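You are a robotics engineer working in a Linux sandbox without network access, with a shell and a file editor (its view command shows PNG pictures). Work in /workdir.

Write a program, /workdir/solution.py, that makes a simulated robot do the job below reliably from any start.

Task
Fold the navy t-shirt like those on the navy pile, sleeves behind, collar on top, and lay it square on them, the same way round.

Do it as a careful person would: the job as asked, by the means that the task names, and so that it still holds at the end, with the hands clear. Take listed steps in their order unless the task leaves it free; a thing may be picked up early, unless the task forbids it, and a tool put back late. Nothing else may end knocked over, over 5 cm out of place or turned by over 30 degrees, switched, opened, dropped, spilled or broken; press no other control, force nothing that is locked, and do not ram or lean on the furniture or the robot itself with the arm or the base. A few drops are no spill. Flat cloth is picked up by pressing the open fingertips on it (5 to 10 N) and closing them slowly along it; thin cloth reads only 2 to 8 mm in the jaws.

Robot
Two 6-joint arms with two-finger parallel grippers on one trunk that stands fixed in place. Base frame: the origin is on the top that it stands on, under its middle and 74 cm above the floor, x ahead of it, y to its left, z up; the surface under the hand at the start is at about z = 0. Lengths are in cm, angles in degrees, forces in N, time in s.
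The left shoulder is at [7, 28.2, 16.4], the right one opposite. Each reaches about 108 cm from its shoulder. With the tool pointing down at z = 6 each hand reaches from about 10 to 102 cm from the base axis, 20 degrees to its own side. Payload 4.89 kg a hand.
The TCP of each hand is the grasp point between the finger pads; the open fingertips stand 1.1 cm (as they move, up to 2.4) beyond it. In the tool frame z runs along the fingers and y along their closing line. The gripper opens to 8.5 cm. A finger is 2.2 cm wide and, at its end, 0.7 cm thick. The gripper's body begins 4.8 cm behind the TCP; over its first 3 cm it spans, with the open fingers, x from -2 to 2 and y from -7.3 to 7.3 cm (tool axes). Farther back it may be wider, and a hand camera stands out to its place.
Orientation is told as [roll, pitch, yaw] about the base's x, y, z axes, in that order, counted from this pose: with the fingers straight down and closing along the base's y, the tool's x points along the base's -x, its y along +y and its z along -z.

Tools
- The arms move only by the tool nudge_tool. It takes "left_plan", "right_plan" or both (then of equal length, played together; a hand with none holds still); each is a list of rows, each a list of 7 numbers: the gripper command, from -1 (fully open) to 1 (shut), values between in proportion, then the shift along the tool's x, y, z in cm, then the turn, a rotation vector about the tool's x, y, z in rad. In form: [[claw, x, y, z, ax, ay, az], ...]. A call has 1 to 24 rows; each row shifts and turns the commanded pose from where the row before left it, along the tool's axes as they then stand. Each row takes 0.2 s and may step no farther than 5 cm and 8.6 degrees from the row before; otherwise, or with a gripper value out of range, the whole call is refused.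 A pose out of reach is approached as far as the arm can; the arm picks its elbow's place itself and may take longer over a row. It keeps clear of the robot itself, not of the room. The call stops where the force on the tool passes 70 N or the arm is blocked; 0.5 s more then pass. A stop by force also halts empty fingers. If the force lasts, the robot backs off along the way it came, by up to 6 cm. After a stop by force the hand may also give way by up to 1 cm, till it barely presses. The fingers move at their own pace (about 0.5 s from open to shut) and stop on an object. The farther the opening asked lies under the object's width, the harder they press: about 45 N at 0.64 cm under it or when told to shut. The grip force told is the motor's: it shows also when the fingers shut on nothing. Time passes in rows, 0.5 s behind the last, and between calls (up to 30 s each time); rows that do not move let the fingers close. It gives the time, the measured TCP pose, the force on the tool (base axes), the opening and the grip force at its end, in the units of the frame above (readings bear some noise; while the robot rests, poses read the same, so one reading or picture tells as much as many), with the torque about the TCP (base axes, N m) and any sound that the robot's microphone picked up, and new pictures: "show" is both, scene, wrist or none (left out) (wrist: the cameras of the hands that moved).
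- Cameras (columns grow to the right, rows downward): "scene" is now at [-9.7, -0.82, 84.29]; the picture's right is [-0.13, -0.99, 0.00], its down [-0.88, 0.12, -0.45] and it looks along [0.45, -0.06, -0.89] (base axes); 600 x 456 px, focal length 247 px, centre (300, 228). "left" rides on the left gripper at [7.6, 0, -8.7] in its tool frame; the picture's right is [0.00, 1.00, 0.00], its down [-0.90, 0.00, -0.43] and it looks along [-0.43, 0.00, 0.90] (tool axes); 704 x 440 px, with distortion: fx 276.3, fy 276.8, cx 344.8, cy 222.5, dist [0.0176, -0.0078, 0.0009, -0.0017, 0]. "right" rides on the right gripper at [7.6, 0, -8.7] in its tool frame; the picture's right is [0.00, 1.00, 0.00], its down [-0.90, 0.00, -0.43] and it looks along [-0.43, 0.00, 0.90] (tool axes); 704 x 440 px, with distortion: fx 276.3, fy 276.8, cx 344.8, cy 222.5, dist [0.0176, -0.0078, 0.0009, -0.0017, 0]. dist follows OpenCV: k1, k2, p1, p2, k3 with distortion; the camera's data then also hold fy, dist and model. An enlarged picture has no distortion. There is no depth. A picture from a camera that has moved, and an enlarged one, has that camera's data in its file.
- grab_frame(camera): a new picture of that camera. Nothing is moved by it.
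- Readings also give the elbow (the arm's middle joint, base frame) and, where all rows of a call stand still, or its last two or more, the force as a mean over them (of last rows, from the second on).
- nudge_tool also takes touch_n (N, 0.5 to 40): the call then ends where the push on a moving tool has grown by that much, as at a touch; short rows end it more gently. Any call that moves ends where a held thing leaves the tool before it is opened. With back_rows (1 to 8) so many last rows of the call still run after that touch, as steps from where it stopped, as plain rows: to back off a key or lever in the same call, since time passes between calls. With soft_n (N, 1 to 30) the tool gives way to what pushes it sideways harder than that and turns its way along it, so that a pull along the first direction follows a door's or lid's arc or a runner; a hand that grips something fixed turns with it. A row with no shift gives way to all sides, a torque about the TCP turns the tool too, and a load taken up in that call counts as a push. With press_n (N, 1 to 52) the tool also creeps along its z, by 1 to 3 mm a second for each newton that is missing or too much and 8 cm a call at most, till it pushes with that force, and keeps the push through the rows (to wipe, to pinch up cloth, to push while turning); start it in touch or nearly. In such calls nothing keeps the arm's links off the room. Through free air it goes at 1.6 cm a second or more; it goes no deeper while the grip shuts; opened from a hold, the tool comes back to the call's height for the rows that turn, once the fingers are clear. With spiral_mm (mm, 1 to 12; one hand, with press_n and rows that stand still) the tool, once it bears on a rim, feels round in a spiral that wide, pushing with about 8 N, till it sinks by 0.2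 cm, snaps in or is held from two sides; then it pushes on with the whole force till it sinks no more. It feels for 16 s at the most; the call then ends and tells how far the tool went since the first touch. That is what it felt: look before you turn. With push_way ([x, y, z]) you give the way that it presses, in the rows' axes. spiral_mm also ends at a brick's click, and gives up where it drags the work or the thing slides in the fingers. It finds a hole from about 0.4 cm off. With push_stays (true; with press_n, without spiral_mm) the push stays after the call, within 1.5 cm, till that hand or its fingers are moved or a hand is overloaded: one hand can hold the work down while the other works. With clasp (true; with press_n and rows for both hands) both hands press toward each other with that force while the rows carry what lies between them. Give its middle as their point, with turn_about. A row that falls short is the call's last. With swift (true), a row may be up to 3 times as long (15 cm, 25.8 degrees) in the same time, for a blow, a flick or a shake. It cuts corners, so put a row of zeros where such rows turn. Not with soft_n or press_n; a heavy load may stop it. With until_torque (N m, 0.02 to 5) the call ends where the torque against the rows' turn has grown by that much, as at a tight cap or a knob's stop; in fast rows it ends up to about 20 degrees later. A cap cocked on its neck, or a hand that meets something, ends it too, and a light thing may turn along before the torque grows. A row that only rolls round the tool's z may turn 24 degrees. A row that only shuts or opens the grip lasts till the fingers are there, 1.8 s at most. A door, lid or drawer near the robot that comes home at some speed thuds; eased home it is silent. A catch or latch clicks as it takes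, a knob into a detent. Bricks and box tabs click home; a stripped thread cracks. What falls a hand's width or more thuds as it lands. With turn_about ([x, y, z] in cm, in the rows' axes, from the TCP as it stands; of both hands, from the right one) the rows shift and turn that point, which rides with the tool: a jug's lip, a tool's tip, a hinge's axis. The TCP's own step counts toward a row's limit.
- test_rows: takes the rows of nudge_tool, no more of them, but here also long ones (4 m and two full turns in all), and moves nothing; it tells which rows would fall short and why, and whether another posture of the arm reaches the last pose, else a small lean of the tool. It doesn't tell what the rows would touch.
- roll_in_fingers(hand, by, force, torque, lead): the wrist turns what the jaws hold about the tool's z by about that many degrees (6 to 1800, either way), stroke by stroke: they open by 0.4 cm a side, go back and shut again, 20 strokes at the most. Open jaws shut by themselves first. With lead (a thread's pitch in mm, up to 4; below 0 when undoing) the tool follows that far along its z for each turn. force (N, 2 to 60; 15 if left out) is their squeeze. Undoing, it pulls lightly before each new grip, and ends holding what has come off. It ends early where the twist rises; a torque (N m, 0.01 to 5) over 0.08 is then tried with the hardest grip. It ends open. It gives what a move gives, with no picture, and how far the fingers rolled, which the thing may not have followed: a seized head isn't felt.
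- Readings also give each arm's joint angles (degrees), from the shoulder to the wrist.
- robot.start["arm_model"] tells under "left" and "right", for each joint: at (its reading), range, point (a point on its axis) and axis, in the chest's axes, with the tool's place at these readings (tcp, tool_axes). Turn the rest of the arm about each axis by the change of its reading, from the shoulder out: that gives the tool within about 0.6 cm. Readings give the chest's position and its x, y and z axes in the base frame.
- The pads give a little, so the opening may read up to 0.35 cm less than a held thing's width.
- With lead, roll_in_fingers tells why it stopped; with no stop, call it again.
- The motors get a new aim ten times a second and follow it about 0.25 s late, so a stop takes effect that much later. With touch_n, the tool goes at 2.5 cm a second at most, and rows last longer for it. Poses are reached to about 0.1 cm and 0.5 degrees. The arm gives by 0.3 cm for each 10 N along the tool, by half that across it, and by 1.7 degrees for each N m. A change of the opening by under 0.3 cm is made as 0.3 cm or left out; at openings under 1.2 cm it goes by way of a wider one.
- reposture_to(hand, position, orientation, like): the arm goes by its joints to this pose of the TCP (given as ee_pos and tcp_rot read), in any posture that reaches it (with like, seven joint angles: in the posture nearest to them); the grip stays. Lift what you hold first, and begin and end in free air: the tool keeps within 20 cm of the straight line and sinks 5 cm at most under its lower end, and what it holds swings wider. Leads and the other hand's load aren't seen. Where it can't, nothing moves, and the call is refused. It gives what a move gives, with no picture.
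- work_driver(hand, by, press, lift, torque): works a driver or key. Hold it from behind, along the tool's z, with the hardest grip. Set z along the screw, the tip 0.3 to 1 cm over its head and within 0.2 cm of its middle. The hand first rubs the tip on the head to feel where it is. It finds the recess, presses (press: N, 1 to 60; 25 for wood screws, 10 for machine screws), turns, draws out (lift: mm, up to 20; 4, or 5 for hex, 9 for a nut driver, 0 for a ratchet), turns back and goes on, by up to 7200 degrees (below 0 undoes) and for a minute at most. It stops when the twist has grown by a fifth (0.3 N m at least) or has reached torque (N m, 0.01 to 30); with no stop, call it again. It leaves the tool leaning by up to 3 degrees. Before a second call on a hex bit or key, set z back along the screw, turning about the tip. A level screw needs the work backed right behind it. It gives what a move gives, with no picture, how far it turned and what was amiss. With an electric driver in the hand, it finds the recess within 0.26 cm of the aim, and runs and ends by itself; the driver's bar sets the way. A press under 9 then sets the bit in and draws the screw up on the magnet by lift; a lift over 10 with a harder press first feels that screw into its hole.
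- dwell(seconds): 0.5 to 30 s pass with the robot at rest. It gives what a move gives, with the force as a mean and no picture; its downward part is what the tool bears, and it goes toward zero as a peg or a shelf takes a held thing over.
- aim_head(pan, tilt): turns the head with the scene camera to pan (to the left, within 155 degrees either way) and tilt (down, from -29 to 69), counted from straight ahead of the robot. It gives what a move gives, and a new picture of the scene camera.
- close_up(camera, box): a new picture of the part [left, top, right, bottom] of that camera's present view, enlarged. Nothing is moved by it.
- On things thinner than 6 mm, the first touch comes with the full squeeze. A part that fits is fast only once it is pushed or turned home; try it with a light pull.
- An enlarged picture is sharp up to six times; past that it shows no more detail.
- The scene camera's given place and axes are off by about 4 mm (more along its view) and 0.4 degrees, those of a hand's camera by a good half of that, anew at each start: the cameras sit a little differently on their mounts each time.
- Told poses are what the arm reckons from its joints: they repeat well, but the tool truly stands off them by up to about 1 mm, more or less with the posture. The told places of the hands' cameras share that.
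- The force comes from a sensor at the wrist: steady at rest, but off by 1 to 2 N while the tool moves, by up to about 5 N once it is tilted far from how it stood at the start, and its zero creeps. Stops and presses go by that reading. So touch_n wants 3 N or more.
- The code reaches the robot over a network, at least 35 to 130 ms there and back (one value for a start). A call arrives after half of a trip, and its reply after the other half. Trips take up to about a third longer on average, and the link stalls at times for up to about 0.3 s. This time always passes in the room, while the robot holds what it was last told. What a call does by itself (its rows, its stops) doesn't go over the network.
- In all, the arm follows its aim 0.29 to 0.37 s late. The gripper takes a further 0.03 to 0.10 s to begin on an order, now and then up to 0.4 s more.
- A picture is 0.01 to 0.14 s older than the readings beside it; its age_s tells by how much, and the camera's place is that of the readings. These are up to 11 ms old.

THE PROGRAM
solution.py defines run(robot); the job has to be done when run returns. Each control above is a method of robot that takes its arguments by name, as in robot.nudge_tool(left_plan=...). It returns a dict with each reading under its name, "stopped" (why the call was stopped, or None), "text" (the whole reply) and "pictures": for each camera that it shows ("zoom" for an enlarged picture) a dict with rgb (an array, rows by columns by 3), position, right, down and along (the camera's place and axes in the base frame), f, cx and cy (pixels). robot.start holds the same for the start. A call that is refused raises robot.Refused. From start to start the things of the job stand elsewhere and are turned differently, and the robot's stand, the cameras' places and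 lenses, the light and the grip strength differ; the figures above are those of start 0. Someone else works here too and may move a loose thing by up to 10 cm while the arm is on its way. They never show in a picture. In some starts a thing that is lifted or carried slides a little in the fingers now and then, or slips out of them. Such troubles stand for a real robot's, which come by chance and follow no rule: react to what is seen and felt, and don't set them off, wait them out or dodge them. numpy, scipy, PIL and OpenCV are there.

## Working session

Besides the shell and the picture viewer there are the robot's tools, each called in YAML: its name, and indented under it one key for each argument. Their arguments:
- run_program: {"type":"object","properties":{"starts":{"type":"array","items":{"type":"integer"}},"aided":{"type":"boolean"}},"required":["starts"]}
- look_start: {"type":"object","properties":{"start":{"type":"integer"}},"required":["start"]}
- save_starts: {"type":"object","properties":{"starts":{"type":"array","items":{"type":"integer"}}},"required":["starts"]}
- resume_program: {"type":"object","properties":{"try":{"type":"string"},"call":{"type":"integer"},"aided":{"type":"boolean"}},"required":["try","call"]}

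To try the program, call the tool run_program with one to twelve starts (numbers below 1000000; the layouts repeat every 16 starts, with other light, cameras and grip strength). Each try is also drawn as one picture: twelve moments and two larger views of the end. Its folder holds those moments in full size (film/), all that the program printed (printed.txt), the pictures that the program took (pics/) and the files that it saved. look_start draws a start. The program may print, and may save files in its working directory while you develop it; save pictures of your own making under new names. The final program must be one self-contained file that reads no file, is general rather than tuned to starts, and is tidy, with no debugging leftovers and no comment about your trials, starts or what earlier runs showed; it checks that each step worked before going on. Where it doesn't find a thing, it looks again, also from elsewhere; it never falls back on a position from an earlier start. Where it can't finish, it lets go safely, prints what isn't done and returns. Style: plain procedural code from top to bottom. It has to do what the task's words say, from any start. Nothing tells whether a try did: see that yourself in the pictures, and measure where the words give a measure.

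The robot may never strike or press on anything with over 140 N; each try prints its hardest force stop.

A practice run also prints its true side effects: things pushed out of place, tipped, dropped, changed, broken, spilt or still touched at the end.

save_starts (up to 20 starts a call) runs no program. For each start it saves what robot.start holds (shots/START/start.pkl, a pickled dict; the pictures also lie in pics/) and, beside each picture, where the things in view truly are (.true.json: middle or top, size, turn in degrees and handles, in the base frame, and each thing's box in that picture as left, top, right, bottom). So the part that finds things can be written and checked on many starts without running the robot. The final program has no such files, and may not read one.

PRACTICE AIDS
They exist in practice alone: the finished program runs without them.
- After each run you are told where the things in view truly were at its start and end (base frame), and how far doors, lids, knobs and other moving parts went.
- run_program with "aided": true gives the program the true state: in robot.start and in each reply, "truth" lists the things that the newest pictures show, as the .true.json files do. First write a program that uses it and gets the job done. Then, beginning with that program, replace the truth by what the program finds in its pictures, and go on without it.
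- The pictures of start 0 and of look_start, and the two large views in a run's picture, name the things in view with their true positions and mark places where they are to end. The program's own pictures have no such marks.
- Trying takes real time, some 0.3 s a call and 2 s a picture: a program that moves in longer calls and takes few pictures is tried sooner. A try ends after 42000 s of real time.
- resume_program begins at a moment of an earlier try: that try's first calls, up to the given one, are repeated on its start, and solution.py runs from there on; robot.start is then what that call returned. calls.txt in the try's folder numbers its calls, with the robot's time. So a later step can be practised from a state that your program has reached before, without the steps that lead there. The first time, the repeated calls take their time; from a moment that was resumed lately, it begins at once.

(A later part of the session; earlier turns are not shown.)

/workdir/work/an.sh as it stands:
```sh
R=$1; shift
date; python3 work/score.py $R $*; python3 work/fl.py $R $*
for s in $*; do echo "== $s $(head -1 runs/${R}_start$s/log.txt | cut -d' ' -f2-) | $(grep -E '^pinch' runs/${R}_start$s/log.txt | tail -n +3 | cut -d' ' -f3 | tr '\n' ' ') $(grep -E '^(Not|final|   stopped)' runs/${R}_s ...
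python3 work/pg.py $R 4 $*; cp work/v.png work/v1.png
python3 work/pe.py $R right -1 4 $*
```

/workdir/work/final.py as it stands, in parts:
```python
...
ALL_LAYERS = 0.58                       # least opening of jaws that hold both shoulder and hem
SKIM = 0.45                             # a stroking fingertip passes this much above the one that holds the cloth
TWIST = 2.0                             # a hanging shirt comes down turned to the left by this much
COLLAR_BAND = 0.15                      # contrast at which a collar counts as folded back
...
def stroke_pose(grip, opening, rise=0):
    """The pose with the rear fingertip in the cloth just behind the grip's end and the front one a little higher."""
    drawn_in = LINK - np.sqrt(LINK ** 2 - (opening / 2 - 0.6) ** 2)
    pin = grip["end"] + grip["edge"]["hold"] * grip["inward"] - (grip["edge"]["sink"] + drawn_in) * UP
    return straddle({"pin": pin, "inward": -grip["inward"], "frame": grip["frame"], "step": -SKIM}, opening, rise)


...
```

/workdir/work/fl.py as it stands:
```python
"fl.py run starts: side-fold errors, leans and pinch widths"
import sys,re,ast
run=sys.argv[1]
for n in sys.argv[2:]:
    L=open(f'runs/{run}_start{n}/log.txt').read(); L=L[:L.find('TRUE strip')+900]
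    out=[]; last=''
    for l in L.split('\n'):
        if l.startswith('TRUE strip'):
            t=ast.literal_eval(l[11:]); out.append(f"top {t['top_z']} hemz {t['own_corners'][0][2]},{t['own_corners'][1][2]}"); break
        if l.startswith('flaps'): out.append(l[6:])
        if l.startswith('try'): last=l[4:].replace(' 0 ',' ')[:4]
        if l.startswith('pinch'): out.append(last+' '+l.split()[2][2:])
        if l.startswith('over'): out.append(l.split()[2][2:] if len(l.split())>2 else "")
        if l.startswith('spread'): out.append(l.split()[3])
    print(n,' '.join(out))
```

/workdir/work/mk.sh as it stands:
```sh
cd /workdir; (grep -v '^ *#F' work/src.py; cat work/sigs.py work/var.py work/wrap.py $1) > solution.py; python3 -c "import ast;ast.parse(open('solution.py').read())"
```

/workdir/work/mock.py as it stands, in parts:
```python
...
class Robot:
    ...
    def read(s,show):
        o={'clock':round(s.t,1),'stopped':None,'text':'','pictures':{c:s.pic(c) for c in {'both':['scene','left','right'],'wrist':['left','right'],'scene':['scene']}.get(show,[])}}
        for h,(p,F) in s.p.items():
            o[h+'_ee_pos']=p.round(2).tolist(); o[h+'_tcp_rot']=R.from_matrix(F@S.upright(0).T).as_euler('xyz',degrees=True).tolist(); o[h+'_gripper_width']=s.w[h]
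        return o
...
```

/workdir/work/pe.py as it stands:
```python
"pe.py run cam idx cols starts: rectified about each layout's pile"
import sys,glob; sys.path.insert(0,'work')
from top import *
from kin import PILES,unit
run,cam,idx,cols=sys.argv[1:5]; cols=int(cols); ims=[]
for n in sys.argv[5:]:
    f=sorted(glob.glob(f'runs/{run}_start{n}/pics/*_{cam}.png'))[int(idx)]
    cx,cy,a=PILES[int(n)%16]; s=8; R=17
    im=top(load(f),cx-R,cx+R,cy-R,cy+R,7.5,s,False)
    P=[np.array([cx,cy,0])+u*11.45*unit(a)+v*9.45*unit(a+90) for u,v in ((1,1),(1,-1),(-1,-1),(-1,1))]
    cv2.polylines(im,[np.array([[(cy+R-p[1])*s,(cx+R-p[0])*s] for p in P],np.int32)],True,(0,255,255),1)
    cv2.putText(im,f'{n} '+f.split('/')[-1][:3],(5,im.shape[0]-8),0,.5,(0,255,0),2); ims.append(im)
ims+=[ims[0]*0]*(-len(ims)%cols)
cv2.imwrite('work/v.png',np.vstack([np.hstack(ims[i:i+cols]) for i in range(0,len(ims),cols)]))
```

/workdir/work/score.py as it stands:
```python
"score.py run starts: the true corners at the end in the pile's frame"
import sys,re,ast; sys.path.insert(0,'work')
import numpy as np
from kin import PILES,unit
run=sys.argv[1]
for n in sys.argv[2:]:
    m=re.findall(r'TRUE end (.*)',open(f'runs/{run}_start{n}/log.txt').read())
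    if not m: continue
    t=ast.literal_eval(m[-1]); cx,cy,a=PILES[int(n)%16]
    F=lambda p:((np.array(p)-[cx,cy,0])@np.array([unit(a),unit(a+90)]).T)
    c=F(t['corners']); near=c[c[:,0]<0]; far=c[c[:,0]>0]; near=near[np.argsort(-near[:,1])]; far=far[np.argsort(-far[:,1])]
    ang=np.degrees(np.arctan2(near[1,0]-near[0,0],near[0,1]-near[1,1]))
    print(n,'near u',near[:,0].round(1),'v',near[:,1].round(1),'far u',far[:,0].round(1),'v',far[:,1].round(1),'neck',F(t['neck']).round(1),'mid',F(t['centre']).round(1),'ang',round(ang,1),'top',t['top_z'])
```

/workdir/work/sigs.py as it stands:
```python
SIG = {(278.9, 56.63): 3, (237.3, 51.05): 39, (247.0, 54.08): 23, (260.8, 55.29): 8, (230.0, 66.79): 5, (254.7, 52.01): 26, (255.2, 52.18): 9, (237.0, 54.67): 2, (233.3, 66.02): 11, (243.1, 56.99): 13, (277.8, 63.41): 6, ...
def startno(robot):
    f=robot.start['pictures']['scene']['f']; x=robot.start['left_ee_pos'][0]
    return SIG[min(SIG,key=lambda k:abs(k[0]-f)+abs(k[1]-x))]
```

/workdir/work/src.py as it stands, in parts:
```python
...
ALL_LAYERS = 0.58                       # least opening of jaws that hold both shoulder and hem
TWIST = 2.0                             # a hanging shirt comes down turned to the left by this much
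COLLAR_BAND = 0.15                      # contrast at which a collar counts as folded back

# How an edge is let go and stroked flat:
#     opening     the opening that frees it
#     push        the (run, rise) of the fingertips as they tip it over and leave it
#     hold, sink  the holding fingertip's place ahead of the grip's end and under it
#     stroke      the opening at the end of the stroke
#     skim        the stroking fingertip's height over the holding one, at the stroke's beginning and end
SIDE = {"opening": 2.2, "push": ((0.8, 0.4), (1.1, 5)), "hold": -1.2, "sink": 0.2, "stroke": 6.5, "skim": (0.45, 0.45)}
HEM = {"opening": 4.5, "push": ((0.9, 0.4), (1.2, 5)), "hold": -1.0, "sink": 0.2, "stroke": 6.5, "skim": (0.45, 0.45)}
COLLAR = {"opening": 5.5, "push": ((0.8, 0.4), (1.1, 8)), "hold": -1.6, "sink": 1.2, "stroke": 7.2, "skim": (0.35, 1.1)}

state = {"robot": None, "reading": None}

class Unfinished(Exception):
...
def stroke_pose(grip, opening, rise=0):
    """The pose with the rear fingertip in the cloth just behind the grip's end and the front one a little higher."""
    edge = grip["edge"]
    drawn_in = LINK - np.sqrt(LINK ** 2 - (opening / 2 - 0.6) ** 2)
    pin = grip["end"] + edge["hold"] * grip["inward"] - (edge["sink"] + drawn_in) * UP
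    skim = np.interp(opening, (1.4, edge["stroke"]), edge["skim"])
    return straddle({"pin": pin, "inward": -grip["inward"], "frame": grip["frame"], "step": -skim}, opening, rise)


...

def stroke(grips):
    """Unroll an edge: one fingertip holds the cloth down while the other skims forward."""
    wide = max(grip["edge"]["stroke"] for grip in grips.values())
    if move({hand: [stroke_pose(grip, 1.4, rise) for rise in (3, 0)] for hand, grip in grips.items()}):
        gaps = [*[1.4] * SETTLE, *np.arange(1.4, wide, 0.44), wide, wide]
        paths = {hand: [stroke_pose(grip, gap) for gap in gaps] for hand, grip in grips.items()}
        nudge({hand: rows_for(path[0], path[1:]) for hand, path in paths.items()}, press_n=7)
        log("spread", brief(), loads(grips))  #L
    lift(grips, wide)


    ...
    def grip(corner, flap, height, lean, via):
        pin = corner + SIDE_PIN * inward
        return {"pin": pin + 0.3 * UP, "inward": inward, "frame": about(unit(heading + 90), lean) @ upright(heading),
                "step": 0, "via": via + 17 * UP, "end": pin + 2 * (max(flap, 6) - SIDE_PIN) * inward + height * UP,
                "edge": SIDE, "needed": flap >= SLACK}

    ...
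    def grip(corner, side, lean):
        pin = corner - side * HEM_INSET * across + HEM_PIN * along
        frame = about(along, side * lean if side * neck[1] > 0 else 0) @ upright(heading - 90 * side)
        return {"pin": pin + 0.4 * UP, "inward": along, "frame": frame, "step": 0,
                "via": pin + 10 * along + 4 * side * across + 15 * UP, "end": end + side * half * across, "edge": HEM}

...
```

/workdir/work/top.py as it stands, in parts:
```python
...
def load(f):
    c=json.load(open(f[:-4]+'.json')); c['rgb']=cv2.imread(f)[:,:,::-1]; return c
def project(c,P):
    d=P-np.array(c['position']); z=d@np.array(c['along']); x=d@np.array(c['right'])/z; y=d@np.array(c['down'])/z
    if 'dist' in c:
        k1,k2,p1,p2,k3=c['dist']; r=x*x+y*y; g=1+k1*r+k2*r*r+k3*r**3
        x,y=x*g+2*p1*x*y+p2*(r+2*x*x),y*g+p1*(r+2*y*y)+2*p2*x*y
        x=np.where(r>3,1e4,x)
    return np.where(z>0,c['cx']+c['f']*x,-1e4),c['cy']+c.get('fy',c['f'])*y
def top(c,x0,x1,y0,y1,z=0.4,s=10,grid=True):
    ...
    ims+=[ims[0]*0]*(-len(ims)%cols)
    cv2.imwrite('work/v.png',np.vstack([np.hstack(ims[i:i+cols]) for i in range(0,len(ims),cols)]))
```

```bash
cd /workdir; for r in 031_start13 027_start13 027_start29 031_start8 031_start15 031_start2; do echo $r $(grep -E "^(pinch|over|spread)" runs/$r/log.txt | head -n 3 | cut -d' ' -f1,3- | tr '\n' ';'); done; ls runs/031_start13/pics | grep left.png | head -8 | tr '\n' ' '; python3 - <<'E'
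import sys,glob; sys.path.insert(0,'work')
from top import *
ims=[]
for r in '031_start13 027_start13 027_start29 031_start8 031_start15 031_start2'.split():
    fs=[f for f in sorted(glob.glob(f'runs/{r}/pics/*_left.png')) if load(f)['position'][2]>40 and not f.endswith('000_left.png')]
    f=fs[2]; y=12 if r[9:] in('8','15') else 2
    im=top(load(f),10,63,y-28,y+20,0.4,9,False); cv2.putText(im,r+' '+f[-12:-9],(5,15),0,.5,(0,255,0),2); ims.append(im)
cv2.imwrite('work/v.png',np.vstack([np.hstack(ims[i:i+3]) for i in (0,3)]))
E
```

```text
031_start13 pinch w=0.37,0.27 z=2.62,2.63 ;over w=0.41,0.27 z=3.31,3.1 ;spread w=6.6,6.6 z=2.33,2.34 [(5.2, -0.6, 0.16), (5.4, -1.4, 0.24)];
027_start13 pinch w=0.41,0.24 z=2.64,2.62 ;over w=0.41,0.24 z=3.2,3.0 ;spread w=5.88,5.88 z=2.75,2.55 [(2.1, -1.0, 0.06), (4.7, -1.6, 0.17)];
027_start29 pinch w=0.43,0.25 z=2.59,2.56 ;over w=0.43,0.25 z=3.27,2.97 ;spread w=5.83,5.9 z=2.29,2.47 [(6.9, -1.9, 0.28), (4.3, -2.0, 0.1)];
031_start8 pinch w=0.32,0.32 z=2.77,2.62 ;over w=0.32,0.32 z=3.44,3.09 ;spread w=6.4,6.36 z=2.26,2.35 [(6.2, -3.2, -0.05), (7.2, -2.4, 0.15)];
031_start15 pinch w=0.41,0.29 z=2.8,2.7 ;over w=0.41,0.29 z=3.41,3.12 ;spread w=6.47,6.41 z=2.28,2.43 [(4.1, -1.6, 0.08), (6.3, -2.4, 0.15)];
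031_start2 pinch w=0.4,0.29 z=2.58,2.62 ;over w=0.4,0.32 z=3.22,3.05 ;spread w=6.65,6.6 z=2.34,2.29 [(3.2, 0.0, 0.1), (7.2, -1.7, 0.27)];
000_left.png 001_left.png 003_left.png 006_left.png 017_left.png 019_left.png 030_left.png 032_left.png 
```

View /workdir/work/v.png

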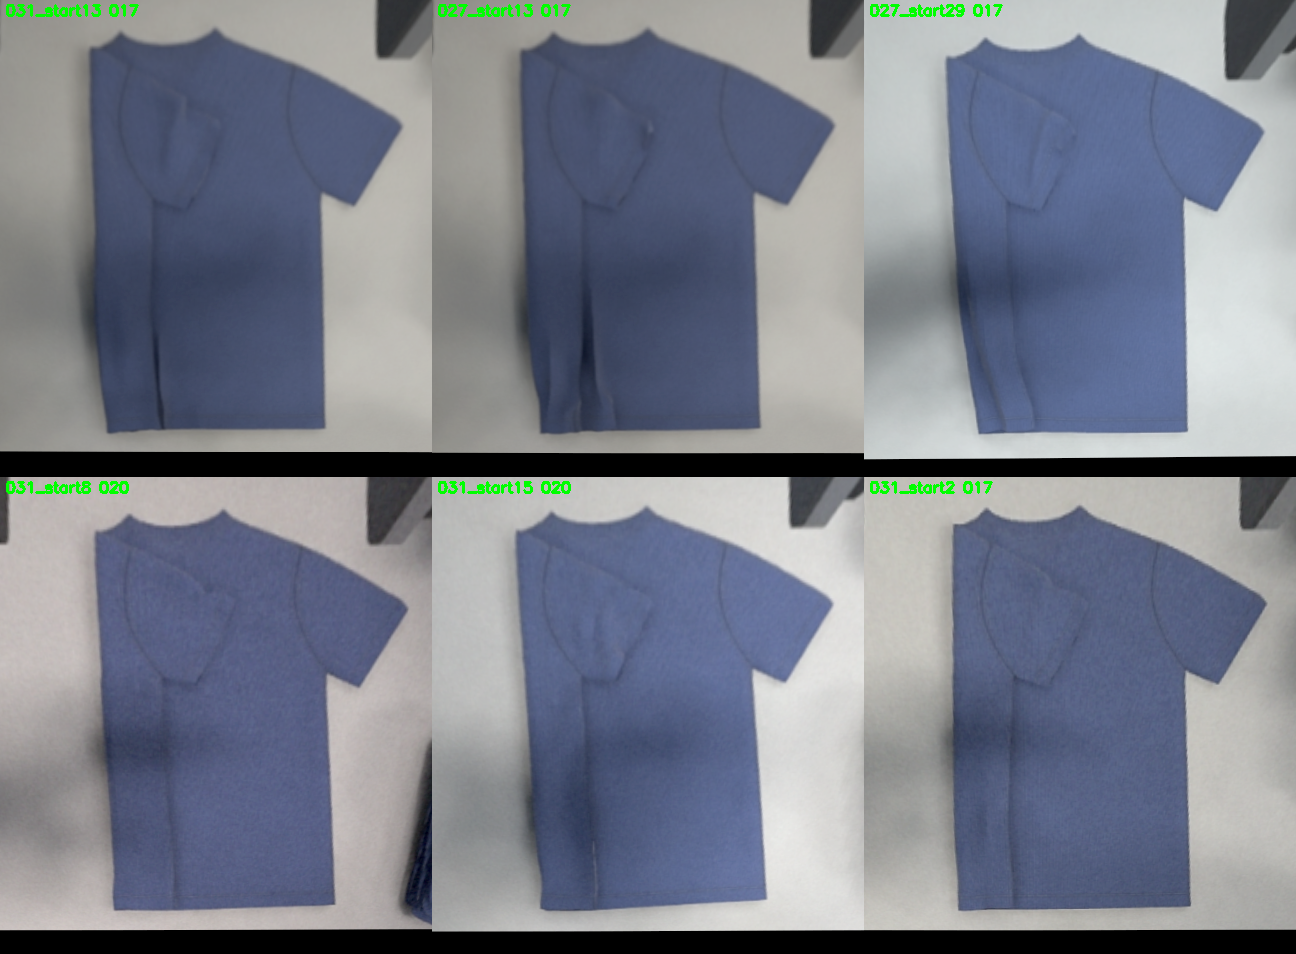

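```bash
cd /workdir; python3 - <<'E'
s=open('work/src.py').read()
s=s.replace('''    skim = np.interp(opening, (1.4, edge["stroke"]), edge["skim"])
''','').replace('"step": -skim}','"step": -SKIM}')
s=s.replace('''TWIST = 2.0 ''','''SKIM = 0.45                             # a stroking fingertip passes this much above the one that holds the cloth
TWIST = 2.0 ''',1)
old=s[s.index('# How an edge is let go'):s.index('state = {')]
new='''# How an edge is let go and stroked flat:
#     opening     the opening that frees it
#     push        the (run, rise) of the fingertips as they tip it over and leave it
#     hold, sink  the holding fingertip's place ahead of the grip's end and under it
#     stroke      the opening at the end of the stroke
SIDE = {"opening": 2.2, "push": ((0.8, 0.4), (1.1, 5)), "hold": -1.2, "sink": 0.2, "stroke": 5.2}
HEM = {"opening": 4.5, "push": ((0.9, 0.4), (1.2, 5)), "hold": -1.0, "sink": 0.2, "stroke": 5.0}
COLLAR = {"opening": 5.5, "push": ((0.8, 0.4), (1.1, 8)), "hold": -1.6, "sink": 1.2, "stroke": 5.3}

'''
s=s.replace(old,new)
s=s.replace('''def stroke(grips):
    """Unroll an edge: one fingertip holds the cloth down while the other skims forward."""
    wide = max(grip["edge"]["stroke"] for grip in grips.values())
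''','''def stroke(grips, farther=0):
    """Unroll an edge: one fingertip holds the cloth down while the other skims forward."""
    wide = max(grip["edge"]["stroke"] for grip in grips.values()) + farther
''')
s=s.replace('''        stroke(grips)
    if now["emblem"]''','''        stroke(grips, farther=1.9)
    if now["emblem"]''')
open('work/src.py','w').write(s)
E
cat > work/var.py <<'E'
B = dict(SIDE=dict(SIDE, stroke=4.4), HEM=dict(HEM, stroke=4.3))
VARIANTS = {n: B for n in (29, 15, 10, 3, 0, 11)}
E
sh work/mk.sh; python3 work/mock.py 100 | tail -n 3
```

```text
height 5.0 print 8.6 [-3.1 -0.1  0. ]
Not done: the t-shirt does not lie chest up on the pile
```

run_program:
  starts: [29,15,10,3,0,11,13,8,4,12,14,5]
  aided: true

```text
start 29: the program ran to its end; ended at 142 s after 73 calls; force stops 0; side effects: none; picture: runs/040_start29/film.png
truly, at the start (base frame, cm): navy t-shirt middle [38.1, 2.0, 0.2], its own corners (two of the hem, then the upper outer ends) [[15.0, -14.7, 0.2], [15.0, 18.6, 0.2], [49.6, 27.2, 0.3], [49.6, -23.2, 0.3]], the middle of its top edge [58.4, 2.0, 0.2], 100% lying open; mailing bags pack middle [62.5, 45.0, 1.8], turned -90.0 degrees; tissue paper pack middle [62.5, -41.0, 1.8], turned -90.0 degrees; folded red t-shirt middle [36.5, 40.8, 3.1], turned -89.0 degrees; folded red t-shirt middle [36.9, 40.1, 1.0], turned -91.0 degrees; folded navy t-shirt middle [32.7, -40.5, 5.2], turned -113.0 degrees
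truly, at the end (base frame, cm): navy t-shirt middle [31.5, -40.3, 7.5], its own corners (two of the hem, then the upper outer ends) [[42.9, -40.5, 6.9], [39.0, -45.3, 7.6], [33.5, -37.1, 8.0], [32.7, -46.0, 7.2]], the middle of its top edge [41.8, -44.5, 6.5], 27% lying open; folded navy t-shirt middle [32.7, -40.5, 5.2], turned -113.0 degrees; folded navy t-shirt middle [32.4, -40.3, 3.1], turned -112.0 degrees; folded navy t-shirt middle [32.7, -40.8, 1.0], turned -115.0 degrees; tissue paper pack middle [62.5, -41.0, 1.8], turned -90.0 degrees; microfibre lens cloth middle [28.1, -81.2, 16.1], its own corners [[18.3, -72.8, 16.2], [19.6, -90.5, 16.1], [37.3, -89.3, 16.2], [36.0, -71.7, 16.1]], 100% lying open

start 15: the program ran to its end; ended at 127 s after 66 calls; force stops 0; side effects: none; picture: runs/040_start15/film.png
truly, at the start (base frame, cm): navy t-shirt middle [38.1, 12.0, 0.2], its own corners (two of the hem, then the upper outer ends) [[15.0, -4.7, 0.2], [15.0, 28.6, 0.2], [49.6, 37.2, 0.3], [49.6, -13.2, 0.3]], the middle of its top edge [58.4, 12.0, 0.2], 100% lying open; mailing bags pack middle [62.5, 55.0, 1.8], turned -90.0 degrees; folded red t-shirt middle [36.5, 50.8, 3.1], turned -89.0 degrees; folded red t-shirt middle [36.9, 50.1, 1.0], turned -91.0 degrees; folded navy t-shirt middle [27.4, -25.9, 5.2], turned -89.0 degrees; folded navy t-shirt middle [27.5, -25.7, 3.1], turned -88.0 degrees; folded navy t-shirt middle [28.0, -26.5, 1.0], turned -90.0 degrees; tissue paper pack middle [62.5, -31.0, 1.8], turned -90.0 degrees
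truly, at the end (base frame, cm): navy t-shirt middle [26.7, -25.5, 7.5], its own corners (two of the hem, then the upper outer ends) [[36.4, -22.4, 7.7], [35.8, -28.5, 7.2], [27.7, -20.9, 8.3], [30.2, -30.4, 7.3]], the middle of its top edge [37.4, -25.4, 7.1], 26% lying open; folded navy t-shirt middle [27.4, -25.9, 5.2], turned -89.0 degrees; folded navy t-shirt middle [27.5, -25.7, 3.1], turned -87.0 degrees; folded navy t-shirt middle [28.0, -26.5, 1.0], turned -90.0 degrees; tissue paper pack middle [62.5, -31.0, 1.8], turned -90.0 degrees

start 10: the program ran to its end; ended at 107 s after 56 calls; force stops 0; side effects: none; picture: runs/040_start10/film.png
truly, at the start (base frame, cm): navy t-shirt middle [38.1, 2.0, 0.2], its own corners (two of the hem, then the upper outer ends) [[15.0, -14.7, 0.2], [15.0, 18.6, 0.2], [49.6, 27.2, 0.3], [49.6, -23.2, 0.3]], the middle of its top edge [58.4, 2.0, 0.2], 100% lying open; folded red t-shirt middle [36.5, 40.8, 3.1], turned -89.0 degrees; folded red t-shirt middle [36.9, 40.1, 1.0], turned -91.0 degrees; mailing bags pack middle [62.5, 45.0, 1.8], turned -90.0 degrees; tissue paper pack middle [62.5, -41.0, 1.8], turned -90.0 degrees; folded navy t-shirt middle [29.9, -35.4, 5.2], turned -69.0 degrees; folded navy t-shirt middle [29.8, -35.7, 3.1], turned -68.0 degrees; folded navy t-shirt middle [30.6, -35.8, 1.0], turned -70.0 degrees
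truly, at the end (base frame, cm): navy t-shirt middle [38.8, 3.7, 0.9], its own corners (two of the hem, then the upper outer ends) [[33.0, 0.8, 1.9], [31.0, 7.7, 2.2], [48.0, -1.1, 1.2], [49.7, 8.7, 1.0]], the middle of its top edge [57.4, 2.3, 0.2], 43% lying open; folded navy t-shirt middle [29.9, -35.4, 5.2], turned -69.0 degrees; tissue paper pack middle [62.5, -41.0, 1.8], turned -90.0 degrees; folded navy t-shirt middle [29.8, -35.7, 3.1], turned -68.0 degrees; folded navy t-shirt middle [30.6, -35.8, 1.0], turned -70.0 degrees

start 3: the program ran to its end; ended at 128 s after 67 calls; force stops 0; side effects: none; picture: runs/040_start3/film.png
truly, at the start (base frame, cm): navy t-shirt middle [38.1, 12.0, 0.2], its own corners (two of the hem, then the upper outer ends) [[15.0, -4.7, 0.2], [15.0, 28.6, 0.2], [49.6, 37.2, 0.3], [49.6, -13.2, 0.3]], the middle of its top edge [58.4, 12.0, 0.2], 100% lying open; mailing bags pack middle [62.5, 55.0, 1.8], turned -90.0 degrees; folded red t-shirt middle [36.5, 50.8, 3.1], turned -89.0 degrees; tissue paper pack middle [62.5, -31.0, 1.8], turned -90.0 degrees; folded red t-shirt middle [36.9, 50.1, 1.0], turned -91.0 degrees; folded navy t-shirt middle [26.6, -24.3, 5.2], turned -78.0 degrees; folded navy t-shirt middle [26.6, -23.9, 3.1], turned -77.0 degrees; folded navy t-shirt middle [27.3, -24.2, 1.0], turned -80.0 degrees
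truly, at the end (base frame, cm): navy t-shirt middle [25.4, -25.3, 7.4], its own corners (two of the hem, then the upper outer ends) [[34.0, -19.1, 7.7], [34.8, -27.3, 7.3], [24.4, -21.1, 8.1], [28.4, -28.2, 7.1]], the middle of its top edge [36.3, -22.7, 7.0], 27% lying open; folded navy t-shirt middle [26.6, -24.3, 5.2], turned -78.0 degrees; folded navy t-shirt middle [26.6, -23.9, 3.1], turned -77.0 degrees; folded navy t-shirt middle [27.3, -24.2, 1.0], turned -80.0 degrees; tissue paper pack middle [62.5, -31.0, 1.8], turned -90.0 degrees

start 0: the program ran to its end; ended at 128 s after 62 calls; force stops 0; side effects: none; picture: runs/040_start0/film.png
truly, at the start (base frame, cm): navy t-shirt middle [38.1, 2.0, 0.2], its own corners (two of the hem, then the upper outer ends) [[15.0, -14.7, 0.2], [15.0, 18.6, 0.2], [49.6, 27.2, 0.3], [49.6, -23.2, 0.3]], the middle of its top edge [58.4, 2.0, 0.2], 100% lying open; mailing bags pack middle [62.5, 45.0, 1.8], turned -90.0 degrees; folded red t-shirt middle [36.5, 40.8, 3.1], turned -89.0 degrees; folded navy t-shirt middle [32.2, -34.9, 5.2], turned -105.0 degrees; folded red t-shirt middle [36.9, 40.1, 1.0], turned -91.0 degrees; tissue paper pack middle [62.5, -41.0, 1.8], turned -90.0 degrees; folded navy t-shirt middle [32.0, -35.4, 3.1], turned -103.0 degrees; folded navy t-shirt middle [32.4, -35.9, 1.0], turned -106.0 degrees
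truly, at the end (base frame, cm): navy t-shirt middle [31.4, -34.4, 7.6], its own corners (two of the hem, then the upper outer ends) [[41.0, -33.8, 7.8], [39.4, -40.7, 7.1], [33.5, -30.8, 8.2], [33.5, -39.5, 7.0]], the middle of its top edge [41.7, -36.8, 6.5], 26% lying open; folded navy t-shirt middle [32.3, -34.9, 5.2], turned -105.0 degrees; folded navy t-shirt middle [32.0, -35.4, 3.1], turned -103.0 degrees; folded navy t-shirt middle [32.4, -35.9, 1.0], turned -106.0 degrees; tissue paper pack middle [62.5, -41.0, 1.8], turned -90.0 degrees

start 11: the program ran to its end; ended at 134 s after 66 calls; force stops 0; side effects: none; picture: runs/040_start11/film.png
truly, at the start (base frame, cm): navy t-shirt middle [38.1, -3.0, 0.2], its own corners (two of the hem, then the upper outer ends) [[15.0, -19.7, 0.2], [15.0, 13.6, 0.2], [49.6, 22.2, 0.3], [49.6, -28.2, 0.3]], the middle of its top edge [58.4, -3.0, 0.2], 100% lying open; folded navy t-shirt middle [38.3, -39.4, 5.2], turned -96.0 degrees; mailing bags pack middle [62.5, 40.0, 1.8], turned -90.0 degrees; folded navy t-shirt middle [38.1, -39.9, 3.1], turned -95.0 degrees; folded navy t-shirt middle [38.6, -40.7, 1.0], turned -98.0 degrees; tissue paper pack middle [62.5, -46.0, 1.8], turned -90.0 degrees; folded red t-shirt middle [36.5, 35.8, 3.1], turned -89.0 degrees; folded red t-shirt middle [36.9, 35.1, 1.0], turned -91.0 degrees
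truly, at the end (base frame, cm): navy t-shirt middle [37.6, -38.9, 7.5], its own corners (two of the hem, then the upper outer ends) [[46.1, -37.5, 7.3], [45.5, -43.6, 7.2], [40.0, -35.2, 7.6], [41.4, -43.5, 7.2]], the middle of its top edge [48.4, -41.5, 6.4], 27% lying open; folded navy t-shirt middle [38.3, -39.5, 5.2], turned -96.0 degrees; folded navy t-shirt middle [38.1, -39.9, 3.1], turned -95.0 degrees; folded navy t-shirt middle [38.6, -40.7, 1.0], turned -98.0 degrees; tissue paper pack middle [62.5, -46.0, 1.8], turned -90.0 degrees

start 13: the program ran to its end; ended at 126 s after 64 calls; force stops 0; side effects: none; picture: runs/040_start13/film.png
truly, at the start (base frame, cm): navy t-shirt middle [38.1, 2.0, 0.2], its own corners (two of the hem, then the upper outer ends) [[15.0, -14.7, 0.2], [15.0, 18.6, 0.2], [49.6, 27.2, 0.3], [49.6, -23.2, 0.3]], the middle of its top edge [58.4, 2.0, 0.2], 100% lying open; tissue paper pack middle [62.5, -41.0, 1.8], turned -90.0 degrees; mailing bags pack middle [62.5, 45.0, 1.8], turned -90.0 degrees; folded navy t-shirt middle [32.7, -40.5, 5.2], turned -113.0 degrees; folded red t-shirt middle [36.5, 40.8, 3.1], turned -89.0 degrees; folded red t-shirt middle [36.9, 40.1, 1.0], turned -91.0 degrees; folded navy t-shirt middle [32.4, -40.3, 3.1], turned -112.0 degrees; folded navy t-shirt middle [32.7, -40.8, 1.0], turned -115.0 degrees
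truly, at the end (base frame, cm): navy t-shirt middle [32.1, -40.4, 7.5], its own corners (two of the hem, then the upper outer ends) [[42.3, -39.4, 7.2], [39.1, -46.3, 7.7], [33.2, -37.0, 7.7], [33.0, -43.5, 6.7]], the middle of its top edge [41.6, -45.3, 6.4], 27% lying open; folded navy t-shirt middle [32.7, -40.5, 5.2], turned -113.0 degrees; folded navy t-shirt middle [32.4, -40.3, 3.1], turned -112.0 degrees; folded navy t-shirt middle [32.7, -40.8, 1.0], turned -115.0 degrees; tissue paper pack middle [62.5, -41.0, 1.8], turned -90.0 degrees; microfibre lens cloth middle [28.1, -81.2, 16.1], its own corners [[18.3, -72.8, 16.2], [19.6, -90.5, 16.1], [37.3, -89.3, 16.2], [36.0, -71.7, 16.1]], 100% lying open; lens cleaner bottle middle [61.8, -77.0, 21.4], turned -70.0 degrees

start 8: the program ran to its end; ended at 128 s after 68 calls; force stops 0; side effects: none; picture: runs/040_start8/film.png
truly, at the start (base frame, cm): navy t-shirt middle [38.1, 12.0, 0.2], its own corners (two of the hem, then the upper outer ends) [[15.0, -4.7, 0.2], [15.0, 28.6, 0.2], [49.6, 37.2, 0.3], [49.6, -13.2, 0.3]], the middle of its top edge [58.4, 12.0, 0.2], 100% lying open; mailing bags pack middle [62.5, 55.0, 1.8], turned -90.0 degrees; folded red t-shirt middle [36.5, 50.8, 3.1], turned -89.0 degrees; tissue paper pack middle [62.5, -31.0, 1.8], turned -90.0 degrees; folded red t-shirt middle [36.9, 50.1, 1.0], turned -91.0 degrees; folded navy t-shirt middle [23.5, -22.7, 5.2], turned -104.0 degrees; folded navy t-shirt middle [23.3, -23.3, 3.1], turned -103.0 degrees
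truly, at the end (base frame, cm): navy t-shirt middle [22.8, -22.5, 7.5], its own corners (two of the hem, then the upper outer ends) [[33.9, -20.3, 7.1], [31.3, -30.2, 7.6], [23.5, -18.3, 8.7], [25.0, -26.6, 6.8]], the middle of its top edge [32.6, -25.3, 6.9], 28% lying open; folded navy t-shirt middle [23.5, -22.7, 5.2], turned -104.0 degrees; folded navy t-shirt middle [23.3, -23.3, 3.1], turned -103.0 degrees; folded navy t-shirt middle [23.7, -23.8, 1.0], turned -105.0 degrees; tissue paper pack middle [62.5, -31.0, 1.8], turned -90.0 degrees

start 4: the program ran to its end; ended at 125 s after 69 calls; force stops 0; side effects: none; picture: runs/040_start4/film.png
truly, at the start (base frame, cm): navy t-shirt middle [38.1, 7.0, 0.2], its own corners (two of the hem, then the upper outer ends) [[15.0, -9.7, 0.2], [15.0, 23.6, 0.2], [49.6, 32.2, 0.3], [49.6, -18.2, 0.3]], the middle of its top edge [58.4, 7.0, 0.2], 100% lying open; mailing bags pack middle [62.5, 50.0, 1.8], turned -90.0 degrees; tissue paper pack middle [62.5, -36.0, 1.8], turned -90.0 degrees; folded red t-shirt middle [36.5, 45.8, 3.1], turned -89.0 degrees; folded red t-shirt middle [36.9, 45.1, 1.0], turned -91.0 degrees; folded navy t-shirt middle [26.6, -32.5, 5.2], turned -71.0 degrees; folded navy t-shirt middle [26.5, -32.7, 3.1], turned -70.0 degrees; folded navy t-shirt middle [27.3, -32.8, 1.0], turned -72.0 degrees
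truly, at the end (base frame, cm): navy t-shirt middle [25.5, -33.1, 7.4], its own corners (two of the hem, then the upper outer ends) [[33.5, -26.2, 7.2], [34.9, -33.8, 7.6], [24.9, -28.1, 8.2], [30.3, -36.4, 7.5]], the middle of its top edge [35.9, -29.3, 7.0], 28% lying open; folded navy t-shirt middle [26.6, -32.5, 5.2], turned -71.0 degrees; folded navy t-shirt middle [26.5, -32.7, 3.1], turned -70.0 degrees; folded navy t-shirt middle [27.3, -32.8, 1.0], turned -72.0 degrees; tissue paper pack middle [62.5, -36.0, 1.8], turned -90.0 degrees; microfibre lens cloth middle [28.1, -76.2, 16.1], its own corners [[18.3, -67.8, 16.2], [19.6, -85.5, 16.1], [37.3, -84.3, 16.2], [36.0, -66.7, 16.1]], 100% lying open

start 12: the program ran to its end; ended at 139 s after 67 calls; force stops 0; side effects: none; picture: runs/040_start12/film.png
truly, at the start (base frame, cm): navy t-shirt middle [33.1, 7.0, 0.2], its own corners (two of the hem, then the upper outer ends) [[10.0, -9.7, 0.2], [10.0, 23.6, 0.2], [44.6, 32.2, 0.3], [44.6, -18.2, 0.3]], the middle of its top edge [53.4, 7.0, 0.2], 100% lying open; folded red t-shirt middle [31.5, 45.8, 3.1], turned -89.0 degrees; mailing bags pack middle [57.5, 50.0, 1.8], turned -90.0 degrees; folded red t-shirt middle [31.9, 45.1, 1.0], turned -91.0 degrees; tissue paper pack middle [57.5, -36.0, 1.8], turned -90.0 degrees; folded navy t-shirt middle [31.4, -33.4, 5.2], turned -91.0 degrees; folded navy t-shirt middle [31.4, -33.4, 3.1], turned -90.0 degrees; folded navy t-shirt middle [31.8, -34.1, 1.0], turned -92.0 degrees
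truly, at the end (base frame, cm): navy t-shirt middle [30.3, -33.6, 7.4], its own corners (two of the hem, then the upper outer ends) [[39.7, -31.9, 7.5], [39.3, -37.5, 7.2], [32.1, -29.5, 8.3], [33.1, -38.8, 7.2]], the middle of its top edge [41.7, -33.6, 6.4], 28% lying open; folded navy t-shirt middle [31.4, -33.4, 5.2], turned -91.0 degrees; folded navy t-shirt middle [31.4, -33.4, 3.1], turned -90.0 degrees; folded navy t-shirt middle [31.8, -34.1, 1.0], turned -92.0 degrees; tissue paper pack middle [57.5, -36.0, 1.8], turned -90.0 degrees; lens cleaner pump middle [56.8, -72.0, 28.0], slid to -0.0 (shut 0.0, open 0.6); lens cleaner bottle middle [56.8, -72.0, 21.4], turned -70.0 degrees
truly, parts that move: lens cleaner pump slides from 0 (shut) to 6 (open) mm: -0 at the start, -0 to -0 on the way, -0 at the end

start 14: the program ran to its end; ended at 139 s after 70 calls; force stops 0; side effects: none; picture: runs/040_start14/film.png
truly, at the start (base frame, cm): navy t-shirt middle [38.1, 12.0, 0.2], its own corners (two of the hem, then the upper outer ends) [[15.0, -4.7, 0.2], [15.0, 28.6, 0.2], [49.6, 37.2, 0.3], [49.6, -13.2, 0.3]], the middle of its top edge [58.4, 12.0, 0.2], 100% lying open; folded red t-shirt middle [36.5, 50.8, 3.1], turned -89.0 degrees; mailing bags pack middle [62.5, 55.0, 1.8], turned -90.0 degrees; folded red t-shirt middle [36.9, 50.1, 1.0], turned -91.0 degrees; tissue paper pack middle [62.5, -31.0, 1.8], turned -90.0 degrees; folded navy t-shirt middle [24.2, -20.6, 5.2], turned -109.0 degrees; folded navy t-shirt middle [23.9, -20.7, 3.1], turned -108.0 degrees
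truly, at the end (base frame, cm): navy t-shirt middle [23.3, -20.0, 7.4], its own corners (two of the hem, then the upper outer ends) [[33.5, -19.0, 7.2], [30.6, -25.3, 7.1], [25.5, -16.5, 8.1], [25.4, -24.8, 7.2]], the middle of its top edge [33.8, -24.4, 6.4], 28% lying open; folded navy t-shirt middle [24.2, -20.6, 5.2], turned -109.0 degrees; folded navy t-shirt middle [23.9, -20.7, 3.1], turned -108.0 degrees; folded navy t-shirt middle [24.3, -21.2, 1.0], turned -110.0 degrees; folded red t-shirt middle [36.5, 50.8, 3.1], turned -89.0 degrees; tissue paper pack middle [62.5, -31.0, 1.8], turned -90.0 degrees; folded red t-shirt middle [36.9, 50.1, 1.0], turned -91.0 degrees

start 5: the program ran to its end; ended at 129 s after 68 calls; force stops 0; side effects: none; picture: runs/040_start5/film.png
truly, at the start (base frame, cm): navy t-shirt middle [38.1, -8.0, 0.2], its own corners (two of the hem, then the upper outer ends) [[15.0, -24.7, 0.2], [15.0, 8.6, 0.2], [49.6, 17.2, 0.3], [49.6, -33.2, 0.3]], the middle of its top edge [58.4, -8.0, 0.2], 100% lying open; mailing bags pack middle [62.5, 35.0, 1.8], turned -90.0 degrees; tissue paper pack middle [62.5, -51.0, 1.8], turned -90.0 degrees; folded navy t-shirt middle [29.7, -48.2, 5.2], turned -105.0 degrees; folded navy t-shirt middle [29.4, -48.6, 3.1], turned -103.0 degrees; folded navy t-shirt middle [29.9, -49.1, 1.0], turned -106.0 degrees; folded red t-shirt middle [36.5, 30.8, 3.1], turned -89.0 degrees; folded red t-shirt middle [36.9, 30.1, 1.0], turned -91.0 degrees
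truly, at the end (base frame, cm): navy t-shirt middle [29.0, -48.7, 7.4], its own corners (two of the hem, then the upper outer ends) [[39.6, -46.9, 8.0], [36.9, -54.0, 7.4], [29.4, -45.3, 8.1], [31.5, -53.8, 7.6]], the middle of its top edge [38.7, -50.9, 7.3], 26% lying open; folded navy t-shirt middle [29.7, -48.2, 5.2], turned -105.0 degrees; folded navy t-shirt middle [29.4, -48.6, 3.1], turned -103.0 degrees; folded navy t-shirt middle [29.9, -49.1, 1.0], turned -106.0 degrees; tissue paper pack middle [62.5, -51.0, 1.8], turned -90.0 degrees; microfibre lens cloth middle [28.1, -91.2, 16.1], its own corners [[18.3, -82.8, 16.2], [19.6, -100.5, 16.1], [37.3, -99.3, 16.2], [36.0, -81.7, 16.1]], 100% lying open
```

```bash
cd /workdir; sh work/an.sh 040 29 15 10 3 0 11 13 8 4 12 14 5 2>&1 | grep -v "^[0-9]* \[" | sed 's/{.*}}//' ; python3 work/sq.py 040;  grep -h -E "^(collar|end pose)" runs/040_*/log.txt | cut -c1-12| tr '\n' ' '
```

```text
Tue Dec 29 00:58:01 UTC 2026
29 near u [-10.2 -10.7] v [ 9.6 -9.3] far u [9.4 9.1] v [ 7.6 -8.9] neck [ 9.9 -0.1] mid [-1.2 -0.3] ang -1.4 top 9.6
15 near u [ -8.1 -10.4] v [10.3 -8.2] far u [9.8 9.1] v [ 9.4 -8.7] neck [10.   0.3] mid [-0.7  0.4] ang -7.1 top 9.8
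3 near u [-10.7 -10.9] v [  8.5 -10.3] far u [8.8 8.6] v [ 8.5 -9.4] neck [ 9.8 -0.5] mid [-1.4 -0.7] ang -0.6 top 10.3
0 near u [-9.9 -9.7] v [10.1 -8.7] far u [8.3 8.5] v [ 9.7 -9. ] neck [9.7 0.6] mid [-0.9  0.3] ang 0.8 top 10.1
11 near u [ -9.7 -10.2] v [10.2 -8.7] far u [10.4  9.2] v [ 8.1 -8.5] neck [10.3 -1. ] mid [-0.7  0.4] ang -1.6 top 9.8
13 near u [-10.4  -9.4] v [ 9.3 -9.8] far u [9.6 9.7] v [ 9.5 -7.8] neck [10.1 -0.9] mid [-0.6 -0.1] ang 2.8 top 10.3
8 near u [-9.5 -9.8] v [ 9.4 -9.2] far u [ 9.8 10.5] v [ 9.9 -9.4] neck [ 9.5 -0.3] mid [-0.7  0. ] ang -0.9 top 9.9
4 near u [-10.5 -11.2] v [ 9.4 -9.4] far u [8.9 8.6] v [ 9.3 -9.7] neck [ 9.8 -0. ] mid [-1.2 -0.2] ang -2.0 top 9.4
12 near u [-10.4 -10.8] v [ 9.6 -9.2] far u [9.5 9.2] v [ 8.  -8.7] neck [10.3 -0. ] mid [-1.1 -0.2] ang -1.4 top 9.5
14 near u [-10.4 -10.9] v [10. -9.] far u [10.1  9. ] v [ 9.1 -8.9] neck [10.3 -0.5] mid [-1.   0.3] ang -1.2 top 9.7
5 near u [-10.4  -8.8] v [  8.1 -10.7] far u [ 9.4 10.5] v [ 9.1 -7.9] neck [ 9.4 -0.3] mid [-0.5 -0.7] ang 4.9 top 10.2
== 29  | w=0.36,0.32 w=0.29,0.32 w=0.72,0.72     stopped: stopped in row 1 (left hand): the arm was blocked (hand on the other arm); the commanded pose is n final 0.3 0.7 
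== 15  | w=0.32,0.41 w=0.81,0.84  final 0.9 1.3 
== 10  | w=0.27,0.41 w=0.32,0.35     stopped: stopped in row 1 (left hand): the arm was blocked (hand on the other arm); the commanded pose is n    stopped: stopped in row 1 (left hand): the arm was blocked (hand on the other arm); the commanded pose is n Not done: the t-shirt is not folded to the size of those on the pile 
== 3  | w=0.41,0.43 w=1.0,0.92  final 1.2 1.2 
== 0  | w=0.37,0.37 w=0.85,0.81  final 0.7 0.6 
== 11  | w=0.32,0.36 w=0.92,0.84  final 1.3 0.8 
== 13 {} | w=0.31,0.31 w=0.82,0.82  final 0.8 0.7 
== 8 {} | w=0.32,0.43 w=0.84,0.84  final 1.2 0.2 
== 4 {} | w=0.32,0.35 w=0.89,0.84  final 0.9 0.3 
== 12 {} | w=0.29,0.29 w=0.8,0.72  final 0.7 0.4 
== 14 {} | w=0.31,0.31 w=0.87,0.84  final 1.1 0.6 
== 5 {} | w=0.31,0.39 w=1.01,0.87  final 1.3 1.0 
  0 hem err -1.4 -1.1 cuff err -1.0 -0.9 lost  3.1 z 1.3 1.2 | hem lost  2.4 slant  2.7 top 3.3 0.2, 'stroke': 4.3}}
  3 hem err -0.6 -0.2 cuff err -0.9 -0.7 lost  3.3 z 1.5 1.5 | hem lost  3.8 slant  5.3 top 3.7 0.2, 'stroke': 4.3}}
  4 hem err -0.4  0.1 cuff err -0.9 -1.0 lost  2.9 z 1.9 1.5 | hem lost  3.2 slant  0.6 top 3.3 4 {}
  5 hem err -0.2 -1.8 cuff err -1.1 -0.9 lost  2.9 z 1.5 1.1 | hem lost  2.6 slant  5.3 top 3.4 5 {}
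  8 hem err -1.1  0.1 cuff err -1.5 -0.6 lost  2.3 z 1.7 1.5 | hem lost  3.2 slant  0.0 top 3.8 8 {}
 11 hem err  0.3 -1.1 cuff err -1.8 -1.0 lost  4.2 z 1.3 1.5 | hem lost  3.0 slant  2.7 top 3.5 0.2, 'stroke': 4.3}}
 12 hem err -0.2 -0.6 cuff err -0.7 -1.0 lost  3.2 z 1.6 1.9 | hem lost  3.5 slant  4.0 top 3.6 12 {}
 13 hem err -0.7  0.1 cuff err -1.5 -0.7 lost  2.4 z 1.5 1.7 | hem lost  2.4 slant  1.8 top 3.4 13 {}
 14 hem err -1.1 -0.5 cuff err -1.3 -0.7 lost  2.8 z 1.1 1.9 | hem lost  3.0 slant  2.7 top 3.3 14 {}
 15 hem err -0.8 -0.8 cuff err -0.9 -1.0 lost  2.6 z 1.5 1.5 | hem lost  2.2 slant  4.8 top 3.5 0.2, 'stroke': 4.3}}
 29 hem err -0.8 -5.0 cuff err -1.0 -1.5 lost 10.1 z 1.2 2.6 | hem lost  2.9 slant -3.7 top 5.4 0.2, 'stroke': 4.3}}
040 mean [-0.6 -1.  -1.1 -0.9  3.6  1.5  1.6  2.9  2.4  3.7] sd [0.5 1.4 0.3 0.2 2.1 0.2 0.4 0.5 2.6 0.6]
end pose 0 s end pose 0 s collar 0.04 end pose 0 s end pose 0 s collar 0.08 end pose 0 s end pose 0 s collar 0.02 end pose 6 s end pose 6 s collar 0.04 end pose 0 s end pose 0 s collar 0.01 end pose 0 s end pose 0 s collar 0.04 end pose 0 s end pose 0 s collar 0.06 end pose 0 s end pose 0 s collar 0.06 end pose 36  end pose 0 s collar 0.04 end pose 10  end pose 10  collar 0.02 end pose 6 s end pose 6 s collar 0.02 
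```

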